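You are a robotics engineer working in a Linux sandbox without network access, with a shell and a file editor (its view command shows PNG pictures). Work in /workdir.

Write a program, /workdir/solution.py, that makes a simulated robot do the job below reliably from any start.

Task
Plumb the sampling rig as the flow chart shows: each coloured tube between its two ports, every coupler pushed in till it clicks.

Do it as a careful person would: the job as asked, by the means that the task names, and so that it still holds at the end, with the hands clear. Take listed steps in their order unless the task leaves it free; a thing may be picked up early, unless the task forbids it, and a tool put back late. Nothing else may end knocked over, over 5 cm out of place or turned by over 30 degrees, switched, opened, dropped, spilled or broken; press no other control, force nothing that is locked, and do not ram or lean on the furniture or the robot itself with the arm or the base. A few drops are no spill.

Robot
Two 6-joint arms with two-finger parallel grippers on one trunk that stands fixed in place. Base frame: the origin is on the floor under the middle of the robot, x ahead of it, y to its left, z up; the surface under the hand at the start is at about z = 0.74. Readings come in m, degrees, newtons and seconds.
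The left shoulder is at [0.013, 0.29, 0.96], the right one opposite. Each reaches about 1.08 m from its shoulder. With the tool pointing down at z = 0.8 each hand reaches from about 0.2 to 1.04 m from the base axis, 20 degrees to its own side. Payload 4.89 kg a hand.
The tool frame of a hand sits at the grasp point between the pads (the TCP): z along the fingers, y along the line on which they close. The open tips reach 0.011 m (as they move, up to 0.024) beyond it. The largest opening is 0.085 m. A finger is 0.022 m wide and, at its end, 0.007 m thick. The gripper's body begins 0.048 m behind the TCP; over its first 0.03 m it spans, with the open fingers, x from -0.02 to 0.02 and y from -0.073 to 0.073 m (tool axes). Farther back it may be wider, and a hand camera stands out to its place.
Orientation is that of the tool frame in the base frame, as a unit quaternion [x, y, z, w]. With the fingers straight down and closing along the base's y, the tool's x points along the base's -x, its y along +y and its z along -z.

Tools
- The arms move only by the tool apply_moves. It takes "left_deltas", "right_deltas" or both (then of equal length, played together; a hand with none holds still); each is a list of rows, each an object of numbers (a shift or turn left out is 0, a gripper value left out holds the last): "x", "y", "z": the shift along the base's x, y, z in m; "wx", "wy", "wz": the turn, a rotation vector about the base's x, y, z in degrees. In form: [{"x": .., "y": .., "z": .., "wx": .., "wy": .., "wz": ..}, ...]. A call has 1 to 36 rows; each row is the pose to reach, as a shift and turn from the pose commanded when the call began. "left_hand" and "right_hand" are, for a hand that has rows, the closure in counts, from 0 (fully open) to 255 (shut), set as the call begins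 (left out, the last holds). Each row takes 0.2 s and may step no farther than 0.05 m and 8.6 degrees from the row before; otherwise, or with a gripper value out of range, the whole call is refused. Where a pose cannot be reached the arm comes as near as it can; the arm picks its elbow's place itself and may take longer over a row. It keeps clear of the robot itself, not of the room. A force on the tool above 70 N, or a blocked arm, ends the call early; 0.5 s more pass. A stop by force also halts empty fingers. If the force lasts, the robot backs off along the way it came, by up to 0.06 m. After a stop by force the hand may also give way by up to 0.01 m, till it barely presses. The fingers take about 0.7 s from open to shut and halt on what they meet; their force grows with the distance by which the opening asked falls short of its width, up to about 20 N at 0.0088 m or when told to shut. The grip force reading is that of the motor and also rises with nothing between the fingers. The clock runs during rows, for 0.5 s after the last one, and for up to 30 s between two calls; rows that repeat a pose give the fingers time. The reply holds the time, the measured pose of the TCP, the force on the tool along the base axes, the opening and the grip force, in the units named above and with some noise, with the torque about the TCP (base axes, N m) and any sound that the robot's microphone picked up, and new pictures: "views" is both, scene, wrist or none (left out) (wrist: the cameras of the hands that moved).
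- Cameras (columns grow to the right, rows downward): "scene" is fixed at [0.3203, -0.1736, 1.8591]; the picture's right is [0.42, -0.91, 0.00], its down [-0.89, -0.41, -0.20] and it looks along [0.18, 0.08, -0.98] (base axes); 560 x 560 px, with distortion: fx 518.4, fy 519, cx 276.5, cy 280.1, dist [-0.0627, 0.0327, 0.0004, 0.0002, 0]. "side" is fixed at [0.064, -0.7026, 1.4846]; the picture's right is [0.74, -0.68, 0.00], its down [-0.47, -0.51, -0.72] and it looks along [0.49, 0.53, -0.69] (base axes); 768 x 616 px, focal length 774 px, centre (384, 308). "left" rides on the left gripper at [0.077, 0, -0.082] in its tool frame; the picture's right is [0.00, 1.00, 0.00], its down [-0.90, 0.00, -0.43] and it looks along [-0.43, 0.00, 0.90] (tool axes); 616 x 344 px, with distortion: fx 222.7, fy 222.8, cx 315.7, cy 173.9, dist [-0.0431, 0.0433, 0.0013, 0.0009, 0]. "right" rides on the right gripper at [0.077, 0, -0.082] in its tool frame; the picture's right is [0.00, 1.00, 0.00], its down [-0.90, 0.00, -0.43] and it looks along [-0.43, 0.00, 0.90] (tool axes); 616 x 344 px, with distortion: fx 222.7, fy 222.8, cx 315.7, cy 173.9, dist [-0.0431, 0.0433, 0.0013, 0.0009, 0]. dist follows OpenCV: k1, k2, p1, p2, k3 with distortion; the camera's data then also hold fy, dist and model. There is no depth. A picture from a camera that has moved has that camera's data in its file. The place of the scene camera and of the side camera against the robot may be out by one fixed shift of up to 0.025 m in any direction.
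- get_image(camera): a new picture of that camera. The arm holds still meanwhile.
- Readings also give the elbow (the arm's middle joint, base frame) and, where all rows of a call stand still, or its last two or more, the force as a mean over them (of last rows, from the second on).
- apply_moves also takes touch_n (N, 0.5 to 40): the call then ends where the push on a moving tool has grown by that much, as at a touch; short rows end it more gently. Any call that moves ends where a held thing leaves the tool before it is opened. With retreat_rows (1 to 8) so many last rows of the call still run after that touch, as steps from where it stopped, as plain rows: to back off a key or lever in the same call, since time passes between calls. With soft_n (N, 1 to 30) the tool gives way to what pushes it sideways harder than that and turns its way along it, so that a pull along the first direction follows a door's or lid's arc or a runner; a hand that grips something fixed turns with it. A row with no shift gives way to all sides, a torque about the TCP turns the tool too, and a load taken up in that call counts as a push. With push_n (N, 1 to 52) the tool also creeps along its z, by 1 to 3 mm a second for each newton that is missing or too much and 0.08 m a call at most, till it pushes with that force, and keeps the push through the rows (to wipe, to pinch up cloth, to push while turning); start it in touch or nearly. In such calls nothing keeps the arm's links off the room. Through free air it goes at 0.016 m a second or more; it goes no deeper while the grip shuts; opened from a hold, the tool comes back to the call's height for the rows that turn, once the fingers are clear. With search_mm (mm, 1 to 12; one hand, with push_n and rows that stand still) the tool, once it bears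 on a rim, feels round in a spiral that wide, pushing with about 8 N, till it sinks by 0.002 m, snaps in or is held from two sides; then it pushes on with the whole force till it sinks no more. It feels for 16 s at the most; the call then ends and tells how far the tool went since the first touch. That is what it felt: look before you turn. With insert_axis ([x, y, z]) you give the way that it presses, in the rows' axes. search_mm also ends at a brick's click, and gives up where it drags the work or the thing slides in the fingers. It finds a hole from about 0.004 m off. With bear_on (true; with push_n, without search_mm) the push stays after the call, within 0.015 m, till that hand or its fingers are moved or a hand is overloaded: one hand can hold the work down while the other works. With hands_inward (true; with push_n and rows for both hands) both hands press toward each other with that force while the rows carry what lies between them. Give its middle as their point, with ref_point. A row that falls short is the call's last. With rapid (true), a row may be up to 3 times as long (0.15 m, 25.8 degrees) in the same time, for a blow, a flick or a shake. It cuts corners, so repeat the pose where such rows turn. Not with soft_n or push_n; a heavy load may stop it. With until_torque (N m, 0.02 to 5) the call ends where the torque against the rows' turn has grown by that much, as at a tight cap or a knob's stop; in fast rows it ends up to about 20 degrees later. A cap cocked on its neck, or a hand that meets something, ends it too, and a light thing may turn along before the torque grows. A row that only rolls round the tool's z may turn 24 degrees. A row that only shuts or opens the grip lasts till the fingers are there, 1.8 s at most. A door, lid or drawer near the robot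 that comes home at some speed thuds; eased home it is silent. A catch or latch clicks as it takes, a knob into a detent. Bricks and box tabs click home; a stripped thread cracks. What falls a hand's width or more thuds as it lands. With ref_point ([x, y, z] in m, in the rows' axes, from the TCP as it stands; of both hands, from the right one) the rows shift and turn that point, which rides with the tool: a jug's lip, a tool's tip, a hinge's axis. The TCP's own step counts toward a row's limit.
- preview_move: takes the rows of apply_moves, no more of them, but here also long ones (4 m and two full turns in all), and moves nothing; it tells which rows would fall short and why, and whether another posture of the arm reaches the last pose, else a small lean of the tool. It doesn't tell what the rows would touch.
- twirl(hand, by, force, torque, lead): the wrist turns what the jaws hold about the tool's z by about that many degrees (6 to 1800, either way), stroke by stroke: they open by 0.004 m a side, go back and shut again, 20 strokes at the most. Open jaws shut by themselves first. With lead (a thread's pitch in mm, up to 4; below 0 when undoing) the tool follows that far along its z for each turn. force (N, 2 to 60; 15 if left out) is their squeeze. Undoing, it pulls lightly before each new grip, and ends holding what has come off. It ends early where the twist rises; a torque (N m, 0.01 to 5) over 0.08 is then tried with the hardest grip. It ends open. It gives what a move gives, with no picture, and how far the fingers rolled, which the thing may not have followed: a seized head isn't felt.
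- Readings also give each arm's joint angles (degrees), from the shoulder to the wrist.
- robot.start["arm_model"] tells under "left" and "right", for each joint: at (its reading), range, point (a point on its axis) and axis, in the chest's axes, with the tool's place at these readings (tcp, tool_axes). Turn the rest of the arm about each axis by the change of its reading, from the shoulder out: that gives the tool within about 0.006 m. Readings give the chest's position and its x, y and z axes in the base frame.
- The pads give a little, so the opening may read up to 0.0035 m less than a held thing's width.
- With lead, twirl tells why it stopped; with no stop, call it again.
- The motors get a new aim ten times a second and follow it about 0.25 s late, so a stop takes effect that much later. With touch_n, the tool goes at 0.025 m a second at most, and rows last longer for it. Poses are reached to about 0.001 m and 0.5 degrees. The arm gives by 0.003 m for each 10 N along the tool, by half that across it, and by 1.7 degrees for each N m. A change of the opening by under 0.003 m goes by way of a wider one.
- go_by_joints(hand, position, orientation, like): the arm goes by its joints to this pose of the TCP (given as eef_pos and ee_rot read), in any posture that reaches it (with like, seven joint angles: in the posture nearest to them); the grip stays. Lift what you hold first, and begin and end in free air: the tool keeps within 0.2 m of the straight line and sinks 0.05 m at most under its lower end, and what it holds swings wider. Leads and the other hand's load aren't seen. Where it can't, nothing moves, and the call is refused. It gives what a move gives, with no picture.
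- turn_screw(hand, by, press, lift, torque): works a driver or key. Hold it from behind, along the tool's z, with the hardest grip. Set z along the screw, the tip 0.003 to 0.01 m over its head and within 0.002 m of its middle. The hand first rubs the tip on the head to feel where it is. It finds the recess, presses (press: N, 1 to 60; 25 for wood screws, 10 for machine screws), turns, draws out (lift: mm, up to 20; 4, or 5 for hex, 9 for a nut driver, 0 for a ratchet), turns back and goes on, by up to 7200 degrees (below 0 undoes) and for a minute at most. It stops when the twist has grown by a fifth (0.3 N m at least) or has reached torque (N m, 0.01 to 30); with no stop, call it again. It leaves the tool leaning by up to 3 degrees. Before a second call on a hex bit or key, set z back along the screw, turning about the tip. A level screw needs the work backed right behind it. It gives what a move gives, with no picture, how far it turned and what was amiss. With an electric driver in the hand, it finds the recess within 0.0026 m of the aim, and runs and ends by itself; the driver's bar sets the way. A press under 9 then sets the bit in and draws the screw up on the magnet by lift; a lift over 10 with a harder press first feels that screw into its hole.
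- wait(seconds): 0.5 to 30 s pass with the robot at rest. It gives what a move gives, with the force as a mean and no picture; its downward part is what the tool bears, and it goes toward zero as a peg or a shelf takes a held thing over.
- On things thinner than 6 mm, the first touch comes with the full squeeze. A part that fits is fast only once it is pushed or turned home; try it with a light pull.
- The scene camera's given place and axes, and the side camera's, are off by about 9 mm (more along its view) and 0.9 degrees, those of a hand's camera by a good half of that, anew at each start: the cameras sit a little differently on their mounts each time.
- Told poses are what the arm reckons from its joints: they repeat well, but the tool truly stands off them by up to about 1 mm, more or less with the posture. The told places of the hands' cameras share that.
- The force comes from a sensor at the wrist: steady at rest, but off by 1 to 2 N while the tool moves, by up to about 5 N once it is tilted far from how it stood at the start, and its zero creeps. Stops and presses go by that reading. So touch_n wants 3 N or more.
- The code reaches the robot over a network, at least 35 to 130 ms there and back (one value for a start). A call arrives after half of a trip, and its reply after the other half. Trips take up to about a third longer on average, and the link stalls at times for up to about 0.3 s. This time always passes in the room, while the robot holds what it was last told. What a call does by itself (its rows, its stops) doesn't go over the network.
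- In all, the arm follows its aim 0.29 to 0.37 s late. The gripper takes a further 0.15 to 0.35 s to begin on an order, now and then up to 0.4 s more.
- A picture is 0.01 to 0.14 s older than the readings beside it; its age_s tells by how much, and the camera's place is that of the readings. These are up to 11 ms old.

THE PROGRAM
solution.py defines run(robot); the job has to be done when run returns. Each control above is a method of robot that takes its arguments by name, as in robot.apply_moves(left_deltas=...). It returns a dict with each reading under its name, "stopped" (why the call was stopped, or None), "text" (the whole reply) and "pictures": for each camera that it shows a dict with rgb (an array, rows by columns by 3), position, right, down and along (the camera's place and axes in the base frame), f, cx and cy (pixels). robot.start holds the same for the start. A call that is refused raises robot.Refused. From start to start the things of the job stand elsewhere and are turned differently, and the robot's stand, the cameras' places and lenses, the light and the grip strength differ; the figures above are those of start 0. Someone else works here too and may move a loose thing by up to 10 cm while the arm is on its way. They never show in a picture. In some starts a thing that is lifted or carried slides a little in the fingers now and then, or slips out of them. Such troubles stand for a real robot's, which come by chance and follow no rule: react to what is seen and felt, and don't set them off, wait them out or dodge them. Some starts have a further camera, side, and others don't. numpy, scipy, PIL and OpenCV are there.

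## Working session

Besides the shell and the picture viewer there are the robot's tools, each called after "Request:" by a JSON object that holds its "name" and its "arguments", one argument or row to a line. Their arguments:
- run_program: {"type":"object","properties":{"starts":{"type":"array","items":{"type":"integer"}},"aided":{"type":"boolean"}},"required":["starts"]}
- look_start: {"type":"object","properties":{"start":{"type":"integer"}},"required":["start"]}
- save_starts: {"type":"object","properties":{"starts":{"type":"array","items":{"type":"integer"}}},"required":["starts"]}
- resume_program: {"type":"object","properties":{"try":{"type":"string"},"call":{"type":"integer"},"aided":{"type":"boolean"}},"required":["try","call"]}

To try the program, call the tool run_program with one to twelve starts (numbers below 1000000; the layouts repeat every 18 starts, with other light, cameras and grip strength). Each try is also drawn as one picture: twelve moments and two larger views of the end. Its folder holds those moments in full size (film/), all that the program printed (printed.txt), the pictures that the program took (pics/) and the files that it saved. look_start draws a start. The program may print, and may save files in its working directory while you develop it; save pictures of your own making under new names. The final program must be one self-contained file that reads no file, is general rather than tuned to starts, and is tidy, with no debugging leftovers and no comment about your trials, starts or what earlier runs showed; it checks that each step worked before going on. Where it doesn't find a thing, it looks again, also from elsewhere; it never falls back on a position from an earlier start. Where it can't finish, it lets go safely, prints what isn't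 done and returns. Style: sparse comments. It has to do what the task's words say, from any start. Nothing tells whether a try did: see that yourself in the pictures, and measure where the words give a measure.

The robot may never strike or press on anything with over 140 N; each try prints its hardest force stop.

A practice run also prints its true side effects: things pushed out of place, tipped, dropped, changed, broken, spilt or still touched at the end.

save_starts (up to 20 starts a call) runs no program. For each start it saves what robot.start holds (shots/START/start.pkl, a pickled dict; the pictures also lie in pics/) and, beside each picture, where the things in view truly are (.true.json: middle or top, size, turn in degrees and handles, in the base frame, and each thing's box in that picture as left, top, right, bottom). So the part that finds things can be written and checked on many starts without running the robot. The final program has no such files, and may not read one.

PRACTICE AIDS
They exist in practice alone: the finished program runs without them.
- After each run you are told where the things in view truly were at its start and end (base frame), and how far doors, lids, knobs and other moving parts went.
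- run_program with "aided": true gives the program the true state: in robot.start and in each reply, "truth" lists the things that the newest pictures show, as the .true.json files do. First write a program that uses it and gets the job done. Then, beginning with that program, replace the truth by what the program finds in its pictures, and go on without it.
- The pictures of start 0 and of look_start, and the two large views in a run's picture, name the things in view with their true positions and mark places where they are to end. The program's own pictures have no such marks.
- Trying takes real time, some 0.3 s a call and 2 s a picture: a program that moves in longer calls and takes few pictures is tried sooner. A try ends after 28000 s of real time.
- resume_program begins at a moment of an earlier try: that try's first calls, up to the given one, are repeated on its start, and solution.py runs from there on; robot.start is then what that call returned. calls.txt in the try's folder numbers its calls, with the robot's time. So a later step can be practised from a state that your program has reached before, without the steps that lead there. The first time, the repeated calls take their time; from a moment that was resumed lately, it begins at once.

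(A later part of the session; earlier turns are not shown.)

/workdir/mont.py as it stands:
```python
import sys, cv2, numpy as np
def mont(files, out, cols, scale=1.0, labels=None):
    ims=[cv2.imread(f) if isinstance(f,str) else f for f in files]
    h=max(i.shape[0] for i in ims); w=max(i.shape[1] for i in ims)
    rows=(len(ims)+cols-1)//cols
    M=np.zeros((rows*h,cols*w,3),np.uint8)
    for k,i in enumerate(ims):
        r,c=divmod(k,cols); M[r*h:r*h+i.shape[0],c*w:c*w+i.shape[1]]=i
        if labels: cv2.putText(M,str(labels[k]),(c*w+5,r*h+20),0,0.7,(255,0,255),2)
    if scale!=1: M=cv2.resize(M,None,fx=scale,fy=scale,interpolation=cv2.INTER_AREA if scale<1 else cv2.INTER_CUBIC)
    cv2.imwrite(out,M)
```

Request:
{"name": "run_program", "arguments": {
  "starts": [0],
  "aided": true
}}

```text
start 0: the program ran to its end; ended at 71 s after 66 calls; force stops 0; side effects: none; picture: runs/002_start0/film.png
truly, at the start (base frame, m): blue tube middle [0.449, 0.186, 0.743]; blue tube coupler middle [0.414, 0.346, 0.747], turned 20.0 degrees; blue tube coupler middle [0.497, 0.03, 0.747], turned 18.0 degrees; green tube middle [0.556, -0.013, 0.743]; green tube coupler middle [0.559, 0.15, 0.747], turned 5.0 degrees; green tube coupler middle [0.566, -0.176, 0.747], turned 5.0 degrees; yellow tube middle [0.644, -0.382, 0.743]; yellow tube coupler middle [0.648, -0.219, 0.747], turned 0.0 degrees; yellow tube coupler middle [0.628, -0.544, 0.747], turned 0.0 degrees; red tube middle [0.496, -0.385, 0.743]; red tube coupler middle [0.485, -0.222, 0.747], turned 5.0 degrees; red tube coupler middle [0.494, -0.548, 0.747], turned 6.0 degrees
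truly, at the end (base frame, m): blue tube middle [0.449, 0.186, 0.743]; blue tube coupler middle [0.414, 0.346, 0.747], turned 20.0 degrees; blue tube coupler middle [0.497, 0.03, 0.747], turned 18.0 degrees; green tube middle [0.556, -0.013, 0.743]; green tube coupler middle [0.559, 0.15, 0.747], turned 5.0 degrees; green tube coupler middle [0.566, -0.176, 0.747], turned 5.0 degrees; yellow tube middle [0.644, -0.382, 0.743]; yellow tube coupler middle [0.648, -0.219, 0.747], turned 0.0 degrees; yellow tube coupler middle [0.628, -0.544, 0.747], turned 0.0 degrees; red tube middle [0.496, -0.385, 0.743]; red tube coupler middle [0.485, -0.222, 0.747], turned 5.0 degrees; red tube coupler middle [0.494, -0.548, 0.747], turned 6.0 degrees
[27.9, 41.6, 0.0, 68.5, 110.0, 89.8, 27.7]
left 30.8 [ 0.62 -0.16  0.83] [0.6196, -0.1593, 0.8304] [1.7, 0.1, -0.3] 0.0851 [43.2, 48.6, 0.0, 82.4, 158.0, 113.0, 37.5]
left 33.0 [ 0.62 -0.11  0.86] [0.6198, -0.1096, 0.8602] [0.9, -0.5, -0.3] 0.0851 [33.2, 39.2, 0.0, 87.8, 147.0, 89.3, -1.8]
left 35.6 [ 0.62 -0.2   0.86] [0.6199, -0.1996, 0.8599] [0.8, -0.2, 1.1] 0.0851 [44.1, 52.9, 0.0, 58.4, 118.8, 108.9, 67.8]
left 37.5 [ 0.66 -0.16  0.9 ] [0.6602, -0.1601, 0.9003] [-0.5, -0.1, 0.3] 0.0851 [34.7, 52.9, 0.0, 48.0, 100.9, 89.7, 34.6]
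left 39.5 [ 0.62 -0.27  0.83] [0.6198, -0.2696, 0.8297] [1.3, -0.2, 0.5] 0.0851 [49.0, 59.0, 0.0, 60.4, 143.9, 115.5, 43.3]
left 41.7 [ 0.62 -0.22  0.86] [0.6202, -0.2198, 0.8602] [0.3, -0.4, -0.4] 0.0851 [40.2, 48.8, 0.0, 69.5, 138.1, 91.6, 4.7]
left 44.2 [ 0.62 -0.31  0.86] [0.6201, -0.3098, 0.86] [1.2, -0.1, 0.7] 0.0851 [49.1, 72.3, 0.0, 19.4, 97.2, 109.0, 73.1]
left 46.1 [ 0.66 -0.27  0.9 ] [0.6553, -0.273, 0.8957] [-0.2, -0.3, -0.3] 0.0851 [41.3, 76.2, 0.0, 3.0, 80.8, 91.4, 43.9]
left 49.1 [0.55 0.1  0.95] [0.5448, 0.0973, 0.9458] [0.0, 0.0, 0.0] 0.0851 [20.6, 15.4, 0.0, 102.9, 120.5, 90.6, 23.2]
left 52.9 [0.414 0.346 0.85 ] [0.4087, 0.3427, 0.8461] [0.1, 0.0, -0.3] 0.0851 [-8.1, -2.8, 0.0, 141.7, 138.4, 92.0, 104.4]
left 54.0 [0.414 0.346 0.8  ] [0.4096, 0.3427, 0.7963] [-0.4, 0.3, 0.8] 0.0851 [1.5, 10.9, 0.0, 138.8, 143.3, 105.8, 114.9]
left 55.0 [0.414 0.346 0.77 ] [0.4096, 0.3428, 0.7656] [-0.7, 0.1, 1.0] 0.0851 [1.5, 16.5, 0.0, 139.9, 149.9, 105.8, 114.9]
left 58.4 [0.414 0.346 0.8  ] [0.4094, 0.3434, 0.7958] [0.2, 0.0, 0.2] 0.0851 [-9.5, 5.9, 0.0, 146.9, 154.9, 90.2, 13.1]
left 59.6 [0.454 0.361 0.775] [0.4492, 0.3582, 0.7706] [-0.2, -0.2, 0.3] 0.0851 [-10.7, 15.1, 0.0, 142.1, 159.2, 90.2, 11.9]
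left 61.0 [0.414 0.346 0.85 ] [0.4092, 0.3436, 0.8456] [-0.1, 0.1, 0.1] 0.0851 [-9.8, -4.0, 0.0, 143.9, 141.9, 89.8, -7.2]
left 62.9 [0.414 0.346 0.85 ] [0.4092, 0.3435, 0.8457] [0.6, 0.2, -0.3] 0.0524 [-9.8, -4.0, 0.0, 143.9, 141.9, 89.8, -7.2]
left 65.0 [0.414 0.346 0.85 ] [0.4092, 0.3435, 0.8457] [0.9, 0.3, 0.0] 0.0353 [-9.8, -4.0, 0.0, 143.9, 141.9, 89.8, -7.2]
left 67.0 [0.414 0.346 0.85 ] [0.4092, 0.3435, 0.8457] [0.5, 0.2, -0.1] 0.0251 [-9.8, -4.0, 0.0, 143.9, 141.9, 89.8, -7.2]
left 69.0 [0.414 0.346 0.85 ] [0.4092, 0.3435, 0.8457] [0.6, -0.2, 0.0] 0.0182 [-9.8, -4.0, 0.0, 143.9, 141.9, 89.8, -7.2]
left 71.4 [0.414 0.346 0.85 ] [0.4092, 0.3435, 0.8457] [0.3, -0.2, 0.1] 0.0 [-9.8, -4.0, 0.0, 143.9, 141.9, 89.8, -7.2]
```

```bash
cd /workdir; ls runs/002_start0 runs/002_start0/pics | head -40; head -50 runs/002_start0/printed.txt | cut -c1-2500; head -5 runs/002_start0/calls.txt; python3 -c "
import pickle
from mont import *
L=pickle.load(open('runs/002_start0/log.pkl','rb'))
ims=[list(r['pictures'].values())[0]['rgb'][::-1,::-1,::-1].copy() for t,r in L]
mont(ims[1:13],'v/a.png',3,1,list(range(1,13)))
mont(ims[21:32],'v/b.png',3,1,list(range(21,32)))
"
```

```text
runs/002_start0:
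calls.txt
film
film.png
log.pkl
pics
printed.txt
solution.py

runs/002_start0/pics:
000_left.json
000_left.png
000_right.json
000_right.png
000_scene.json
000_scene.png
000_side.json
000_side.png
002_right.json
002_right.png
004_left.json
004_left.png
007_left.json
007_left.png
009_left.json
009_left.png
011_left.json
011_left.png
014_left.json
014_left.png
016_left.json
016_left.png
018_left.json
018_left.png
021_left.json
021_left.png
023_left.json
023_left.png
025_left.json
025_left.png
clock: 2.7
left_eef_pos: [0.551, 0.1007, 1.0416]
left_ee_rot: [0.0, 1.0, 0.0, 0.0]
left_wrist_force: [-0.1, -0.2, 0.0]
left_ft_torque: [0.02, -0.02, -0.01]
left_opening: 0.0851
left_finger_force: 0.0
left_joint angles: [19.8, 12.1, 0.0, 91.4, 103.5, 90.0, 19.8]
left_elbow: [0.1419, 0.3831, 1.3759]
right_eef_pos: [0.4496, -0.6501, 1.1]
right_ee_rot: [0.0, 1.0, 0.001, 0.0]
right_wrist_force: [0.2, 0.3, -0.2]
right_ft_torque: [-0.07, 0.04, 0.02]
right_opening: 0.0851
right_finger_force: 0.1
right_joint angles: [-47.8, -7.8, 0.0, 103.5, 95.6, 89.9, -47.8]
right_elbow: [0.0259, -0.3731, 1.3808]
right joints allow a turn about the tool's z of: [220.0, -120.0]
chest position: [-0.0002, -0.0002, 0.96]
chest axes: [[1.0, -0.0001, 0.0], [0.0001, 1.0, 0.0], [0.0, 0.0, 1.0]]
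{'stopped': None, 'text': 'taken', 'taken': '', 'truth': [{'name': 'blue tube', 'centre': [0.449, 0.186, 0.743], 'corners': [[0.42, 0.323, 0.747], [0.491, 0.053, 0.747], [0.491, 0.053, 0.747], [0.42, 0.323, 0.747]], 'top_z': 0.747}, {'name': 'blue tube coupler', 'centre': [0.414, 0.346, 0.747], 'size': [0.014, 0.014, 0.05], 'yaw': 20.0, 'tilt': 90, 'foot_top_z': [0.74, 0.754]}, {'name': 'blue tube coupler', 'centre': [0.497, 0.03, 0.747], 'size': [0.014, 0.014, 0.05], 'yaw': 18.0, 'tilt': 90, 'foot_top_z': [0.74, 0.754]}, {'name': 'green tube', 'centre': [0.556, -0.013, 0.743], 'corners': [[0.56, 0.127, 0.747], [0.566, -0.153, 0.747], [0.566, -0.153, 0.747], [0.56, 0.127, 0.747]], 'top_z': 0.747}, {'name': 'green tube coupler', 'centre': [0.559, 0.15, 0.747], 'size': [0.014, 0.014, 0.05], 'yaw': 5.0, 'tilt': 90, 'foot_top_z': [0.74, 0.754]}, {'name': 'green tube coupler', 'centre': [0.566, -0.176, 0.747], 'size': [0.014, 0.014, 0.05], 'yaw': 5.0, 'tilt': 90, 'foot_top_z': [0.74, 0.754]}, {'name': 'yellow tube', 'centre': [0.644, -0.382, 0.743], 'corners': [[0.629, -0.521, 0.747], [0.629, -0.521, 0.747], [0.646, -0.241, 0.747], [0.646, -0.241, 0.747]], 'top_z': 0.747}, {'name': 'yellow tube coupler', 'centre': [0.648, -0.219, 0.747], 'size': [0.014, 0.014, 0.05], 'yaw': 0.0, 'tilt': 90, 'foot_top_z': [0.74, 0.754]}, {'name': 'yellow tube coupler', 'centre': [0.628, -0.544, 0.747], 'size': [0.014, 0.014, 0.05], 'yaw': 0.0, 'tilt': 90, 'foot_top_z': [0.74, 0.754]}, {'name': 'red tube', 'centre': [0.496, -0.385, 0.743], 'corners': [[0.486, -0.245, 0.747], [0.493, -0.525, 0.747], [0.493, -0.525, 0.747], [0.486, -0.245, 0.747]], 'top_z': 0.747}, {'name': 'red tube coupler', 'centre': [0.485, -0.222, 0.747], 'size': [0.014, 0.014, 0.05], 'yaw': 5.0, 'tilt': 90, 'foot_top_z': [0.74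, 0.754]}, {'name': 'red tube coupler', 'centre': [0.494, -0.548, 0.747], 'size': [0.014, 0.014, 0.05], 'yaw': 6.0, 'tilt': 90, 'foot_top_z': [0.74, 0.754]}]}
left 4.8 [0.62 0.14 0.83] [0.6202, 0.1405, 0.8307] [0.9, -0.1, 0.7] 0.0851 [18.2, 31.7, 0.0, 120.8, 186.2, 100.2, 15.0]
left 7.0 [0.62 0.19 0.86] [0.62, 0.1905, 0.8598] [0.9, -0.1, -0.3] 0.0851 [5.5, 21.7, 0.0, 117.7, 157.1, 80.3, -27.8]
left 9.6 [0.62 0.1  0.86] [0.6198, 0.1001, 0.8603] [-0.1, 0.6, 0.6] 0.0851 [23.4, 28.6, 0.0, 104.6, 146.6, 104.9, 46.4]
left 11.5 [0.66 0.14 0.9 ] [0.6596, 0.1403, 0.8999] [0.2, -0.2, -0.1] 0.0851 [13.3, 28.8, 0.0, 90.3, 119.3, 89.9, 13.3]
left 13.5 [0.62 0.05 0.83] [0.6197, 0.0501, 0.8305] [1.2, -0.1, 0.5] 0.0851 [27.5, 35.6, 0.0, 111.7, 179.1, 105.5, 23.1]
left 15.7 [0.62 0.1  0.86] [0.6201, 0.1003, 0.8606] [0.8, -0.3, -0.6] 0.0851 [15.1, 25.8, 0.0, 111.3, 156.0, 83.2, -18.8]
left 18.2 [0.62 0.01 0.86] [0.6202, 0.01, 0.8603] [0.6, 0.3, 1.1] 0.0851 [30.7, 34.2, 0.0, 94.2, 140.1, 106.3, 54.0]
left 20.2 [0.66 0.05 0.9 ] [0.6603, 0.0501, 0.9008] [-0.5, 0.3, -0.1] 0.0851 [20.7, 34.2, 0.0, 81.3, 115.4, 90.0, 20.5]
left 22.1 [ 0.62 -0.05  0.83] [0.6198, -0.0493, 0.8308] [1.5, 0.3, 0.4] 0.0851 [35.8, 40.9, 0.0, 99.4, 170.1, 109.4, 30.7]
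left 24.3 [0.62 0.   0.86] [0.62, 0.0001, 0.8607] [0.8, -0.3, -0.5] 0.0851 [24.5, 31.5, 0.0, 101.6, 152.7, 86.4, -9.8]
left 26.9 [ 0.62 -0.09  0.86] [0.6198, -0.0899, 0.8604] [0.5, 0.4, 0.4] 0.0851 [37.8, 41.9, 0.0, 79.6, 131.0, 107.8, 61.4]
left 28.9 [ 0.66 -0.05  0.9 ] [0.6598, -0.0497, 0.9005] [0.3, 0.3, -0.1] 0.0851 [27.9, 41.6, 0.0, 68.5, 110.0, 89.8, 27.7]
left 30.8 [ 0.62 -0.16  0.83] [0.6196, -0.1593, 0.8304] [1.7, 0.1, -0.3] 0.0851 [43.2, 48.6, 0.0, 82.4, 158.0, 113.0, 37.5]
left 33.0 [ 0.62 -0.11  0.86] [0.6198, -0.1096, 0.8602] [0.9, -0.5, -0.3] 0.0851 [33.2, 39.2, 0.0, 87.8, 147.0, 89.3, -1.8]
left 35.6 [ 0.62 -0.2   0.86] [0.6199, -0.1996, 0.8599] [0.8, -0.2, 1.1] 0.0851 [44.1, 52.9, 0.0, 58.4, 118.8, 108.9, 67.8]
left 37.5 [ 0.66 -0.16  0.9 ] [0.6602, -0.1601, 0.9003] [-0.5, -0.1, 0.3] 0.0851 [34.7, 52.9, 0.0, 48.0, 100.9, 89.7, 34.6]
left 39.5 [ 0.62 -0.27  0.83] [0.6198, -0.2696, 0.8297] [1.3, -0.2, 0.5] 0.0851 [49.0, 59.0, 0.0, 60.4, 143.9, 115.5, 43.3]
left 41.7 [ 0.62 -0.22  0.86] [0.6202, -0.2198, 0.8602] [0.3, -0.4, -0.4] 0.0851 [40.2, 48.8, 0.0, 69.5, 138.1, 91.6, 4.7]
left 44.2 [ 0.62 -0.31  0.86] [0.6201, -0.3098, 0.86] [1.2, -0.1, 0.7] 0.0851 [49.1, 72.3, 0.0, 19.4, 97.2, 109.0, 73.1]
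left 46.1 [ 0.66 -0.27  0.9 ] [0.6553, -0.273, 0.8957] [-0.2, -0.3, -0.3] 0.0851 [41.3, 76.2, 0.0, 3.0, 80.8, 91.4, 43.9]
left 49.1 [0.55 0.1  0.95] [0.5448, 0.0973, 0.9458] [0.0, 0.0, 0.0] 0.0851 [20.6, 15.4, 0.0, 102.9, 120.5, 90.6, 23.2]
left 52.9 [0.414 0.346 0.85 ] [0.4087, 0.3427, 0.8461] [0.1, 0.0, -0.3] 0.0851 [-8.1, -2.8, 0.0, 141.7, 138.4, 92.0, 104.4]
left 54.0 [0.414 0.346 0.8  ] [0.4096, 0.3427, 0.7963] [-0.4, 0.3, 0.8] 0.0851 [1.5, 10.9, 0.0, 138.8, 143.3, 105.8, 114.9]
left 55.0 [0.414 0.346 0.77 ] [0.4096, 0.3428, 0.7656] [-0.7, 0.1, 1.0] 0.0851 [1.5, 16.5, 0.0, 139.9, 149.9, 105.8, 114.9]
left 58.4 [0.414 0.346 0.8  ] [0.4094, 0.3434, 0.7958] [0.2, 0.0, 0.2] 0.0851 [-9.5, 5.9, 0.0, 146.9, 154.9, 90.2, 13.1]
left 59.6 [0.454 0.361 0.775] [0.4492, 0.3582, 0.7706] [-0.2, -0.2, 0.3] 0.0851 [-10.7, 15.1, 0.0, 142.1, 159.2, 90.2, 11.9]
left 61.0 [0.414 0.346 0.85 ] [0.4092, 0.3436, 0.8456] [-0.1, 0.1, 0.1] 0.0851 [-9.8, -4.0, 0.0, 143.9, 141.9, 89.8, -7.2]
left 62.9 [0.414 0.346 0.85 ] [0.4092, 0.3435, 0.8457] [0.6, 0.2, -0.3] 0.0524 [-9.8, -4.0, 0.0, 143.9, 141.9, 89.8, -7.2]
left 65.0 [0.414 0.346 0.85 ] [0.4092, 0.3435, 0.8457] [0.9, 0.3, 0.0] 0.0353 [-9.8, -4.0, 0.0, 143.9, 141.9, 89.8, -7.2]
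1 2.7 s apply_moves
2 2.7 s get_image
3 4.8 s apply_moves
4 4.9 s get_image
5 7.0 s apply_moves
```

View /workdir/v/a.png

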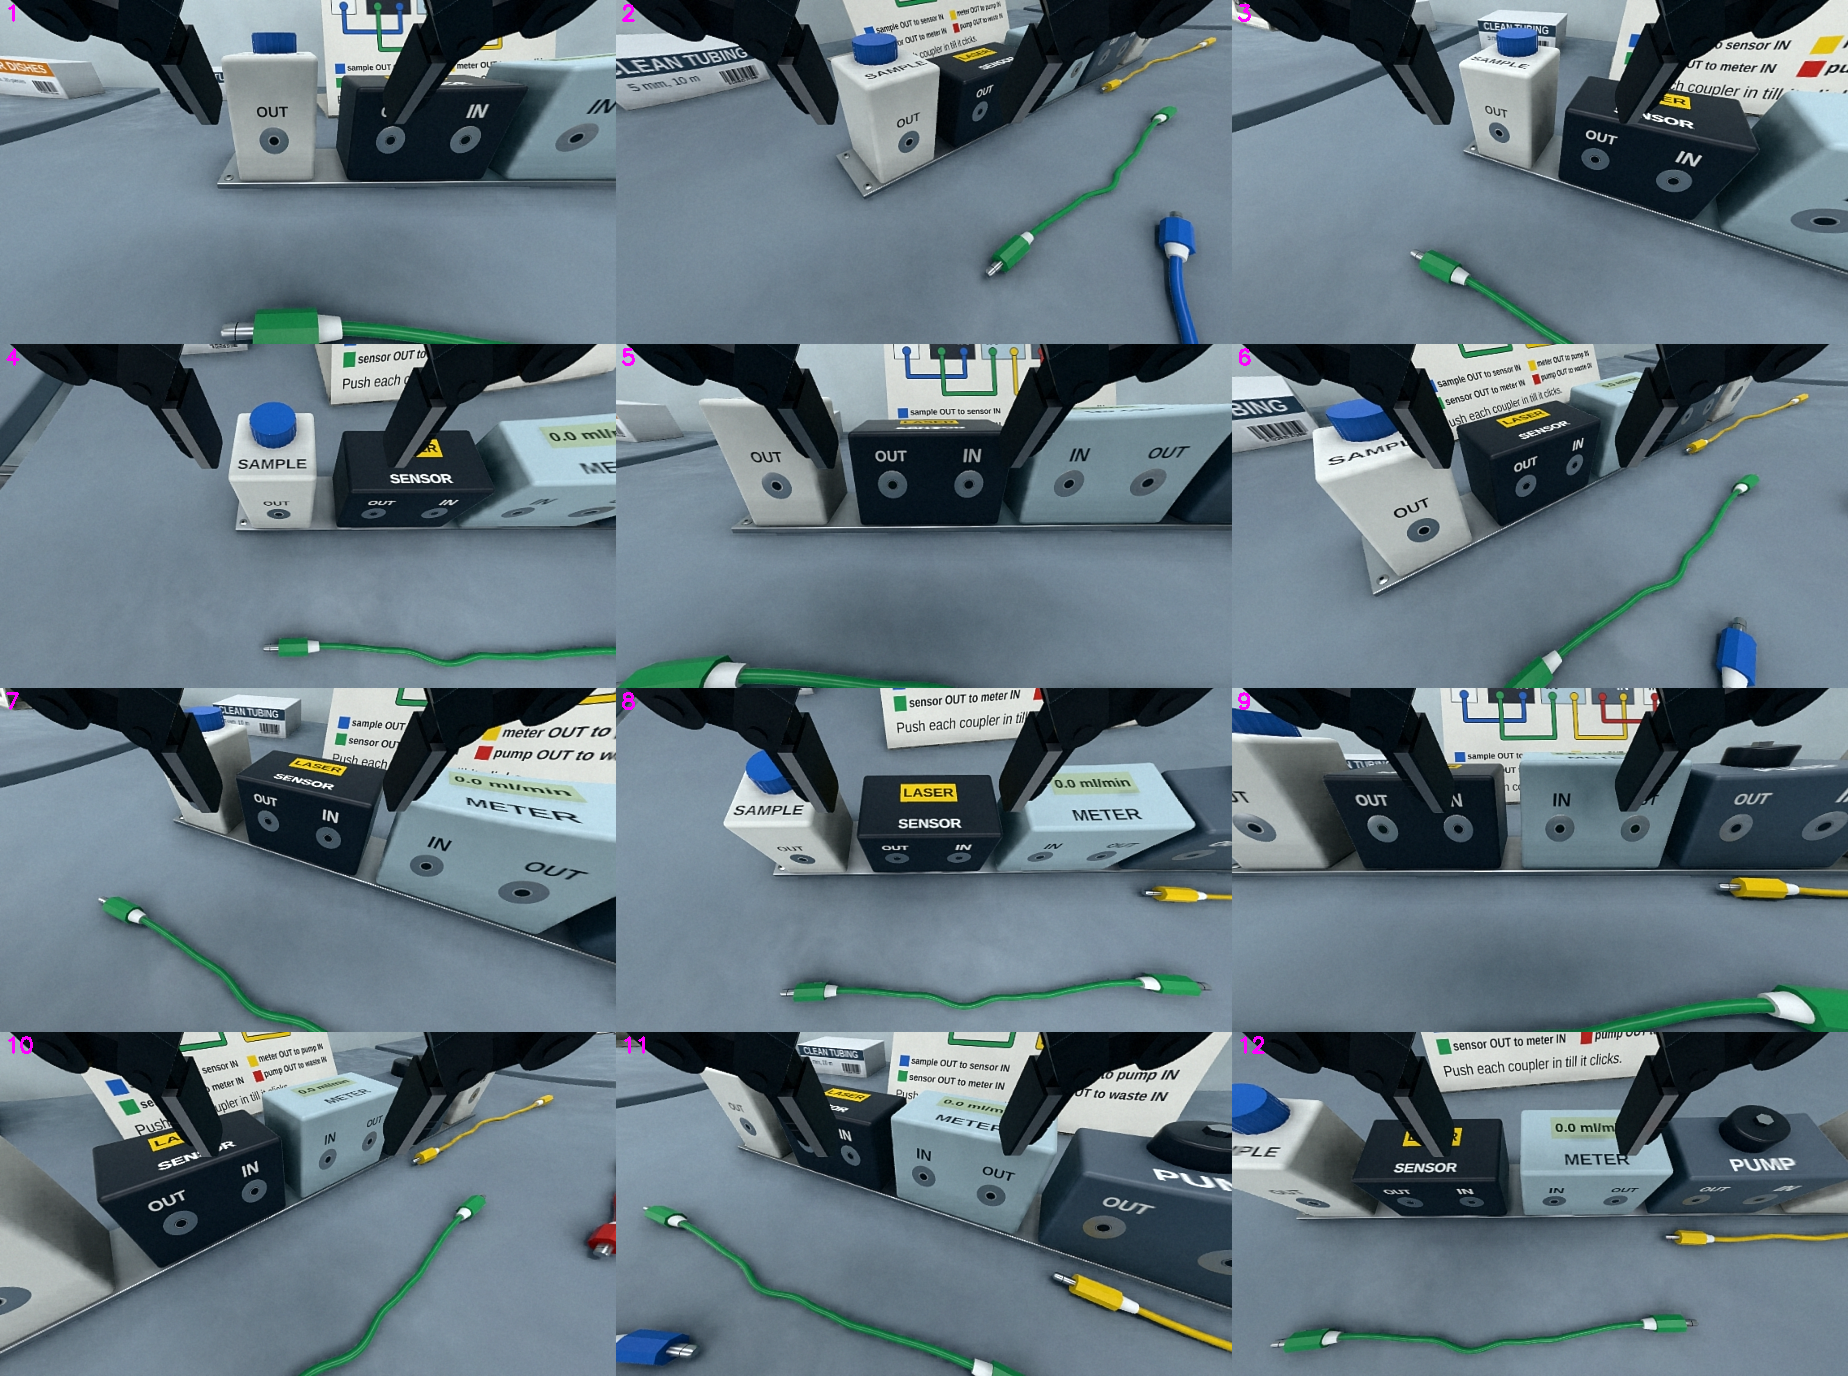

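View /workdir/v/b.png

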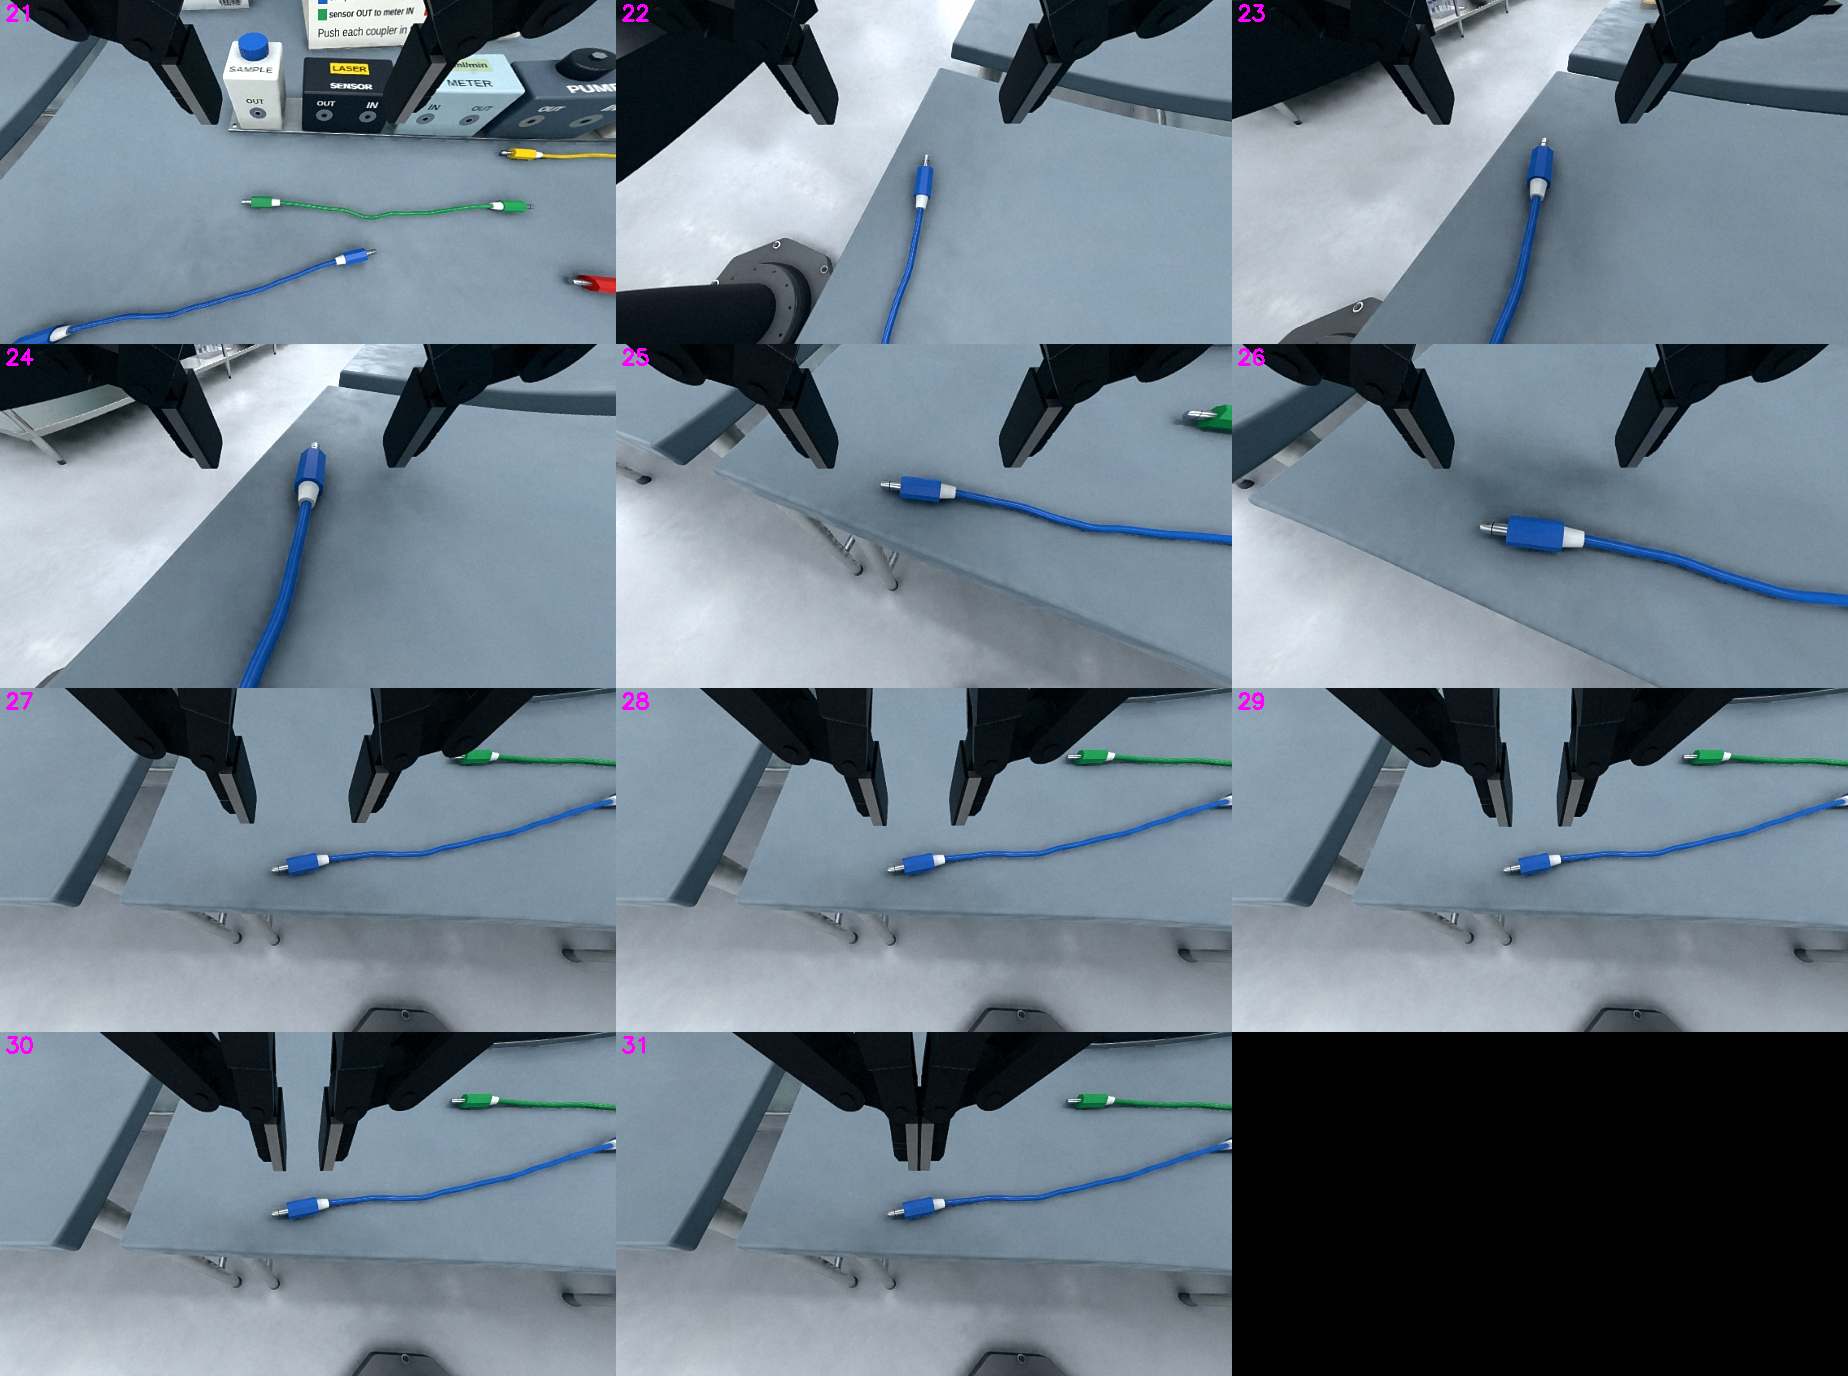

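```bash
cd /workdir; python3 -c "
import pickle
from mont import *
L=pickle.load(open('runs/002_start0/log.pkl','rb'))
ims=[list(r['pictures'].values())[0]['rgb'][::-1,::-1,::-1].copy() for t,r in L]
def crop(i,x,y,w=75,h=50,s=6): return cv2.resize(ims[i][y-h:y+h,x-w:x+w],None,fx=s,fy=s,interpolation=cv2.INTER_CUBIC)
mont([crop(26,305,190),crop(24,310,130),crop(5,315,135),crop(9,365,135),crop(13,400,135),crop(17,400,135)],'v/a.png',2)
mont(ims[13:21],'v/b.png',3,1,list(range(13,21)))
print({k:v for k,v in L[5][1]['pictures']['left'].items() if k!='rgb'}, L[5][1].keys())
"
```

```text
{'position': array([0.5111, 0.0505, 0.8541]), 'right': array([-9.e-04,  1.e+00, -3.e-04]), 'down': array([4.929e-01, 6.000e-04, 8.700e-01]), 'along': array([ 8.700e-01,  7.000e-04, -4.929e-01]), 'f': 222.7, 'cx': 315.7, 'cy': 173.9, 'fy': 222.8, 'dist': array([-0.0431,  0.0433,  0.0013,  0.0009,  0.    ]), 'model': 'radial', 'age_s': 0.03} dict_keys(['stopped', 'text', 'taken', 'truth', 'pictures'])
```

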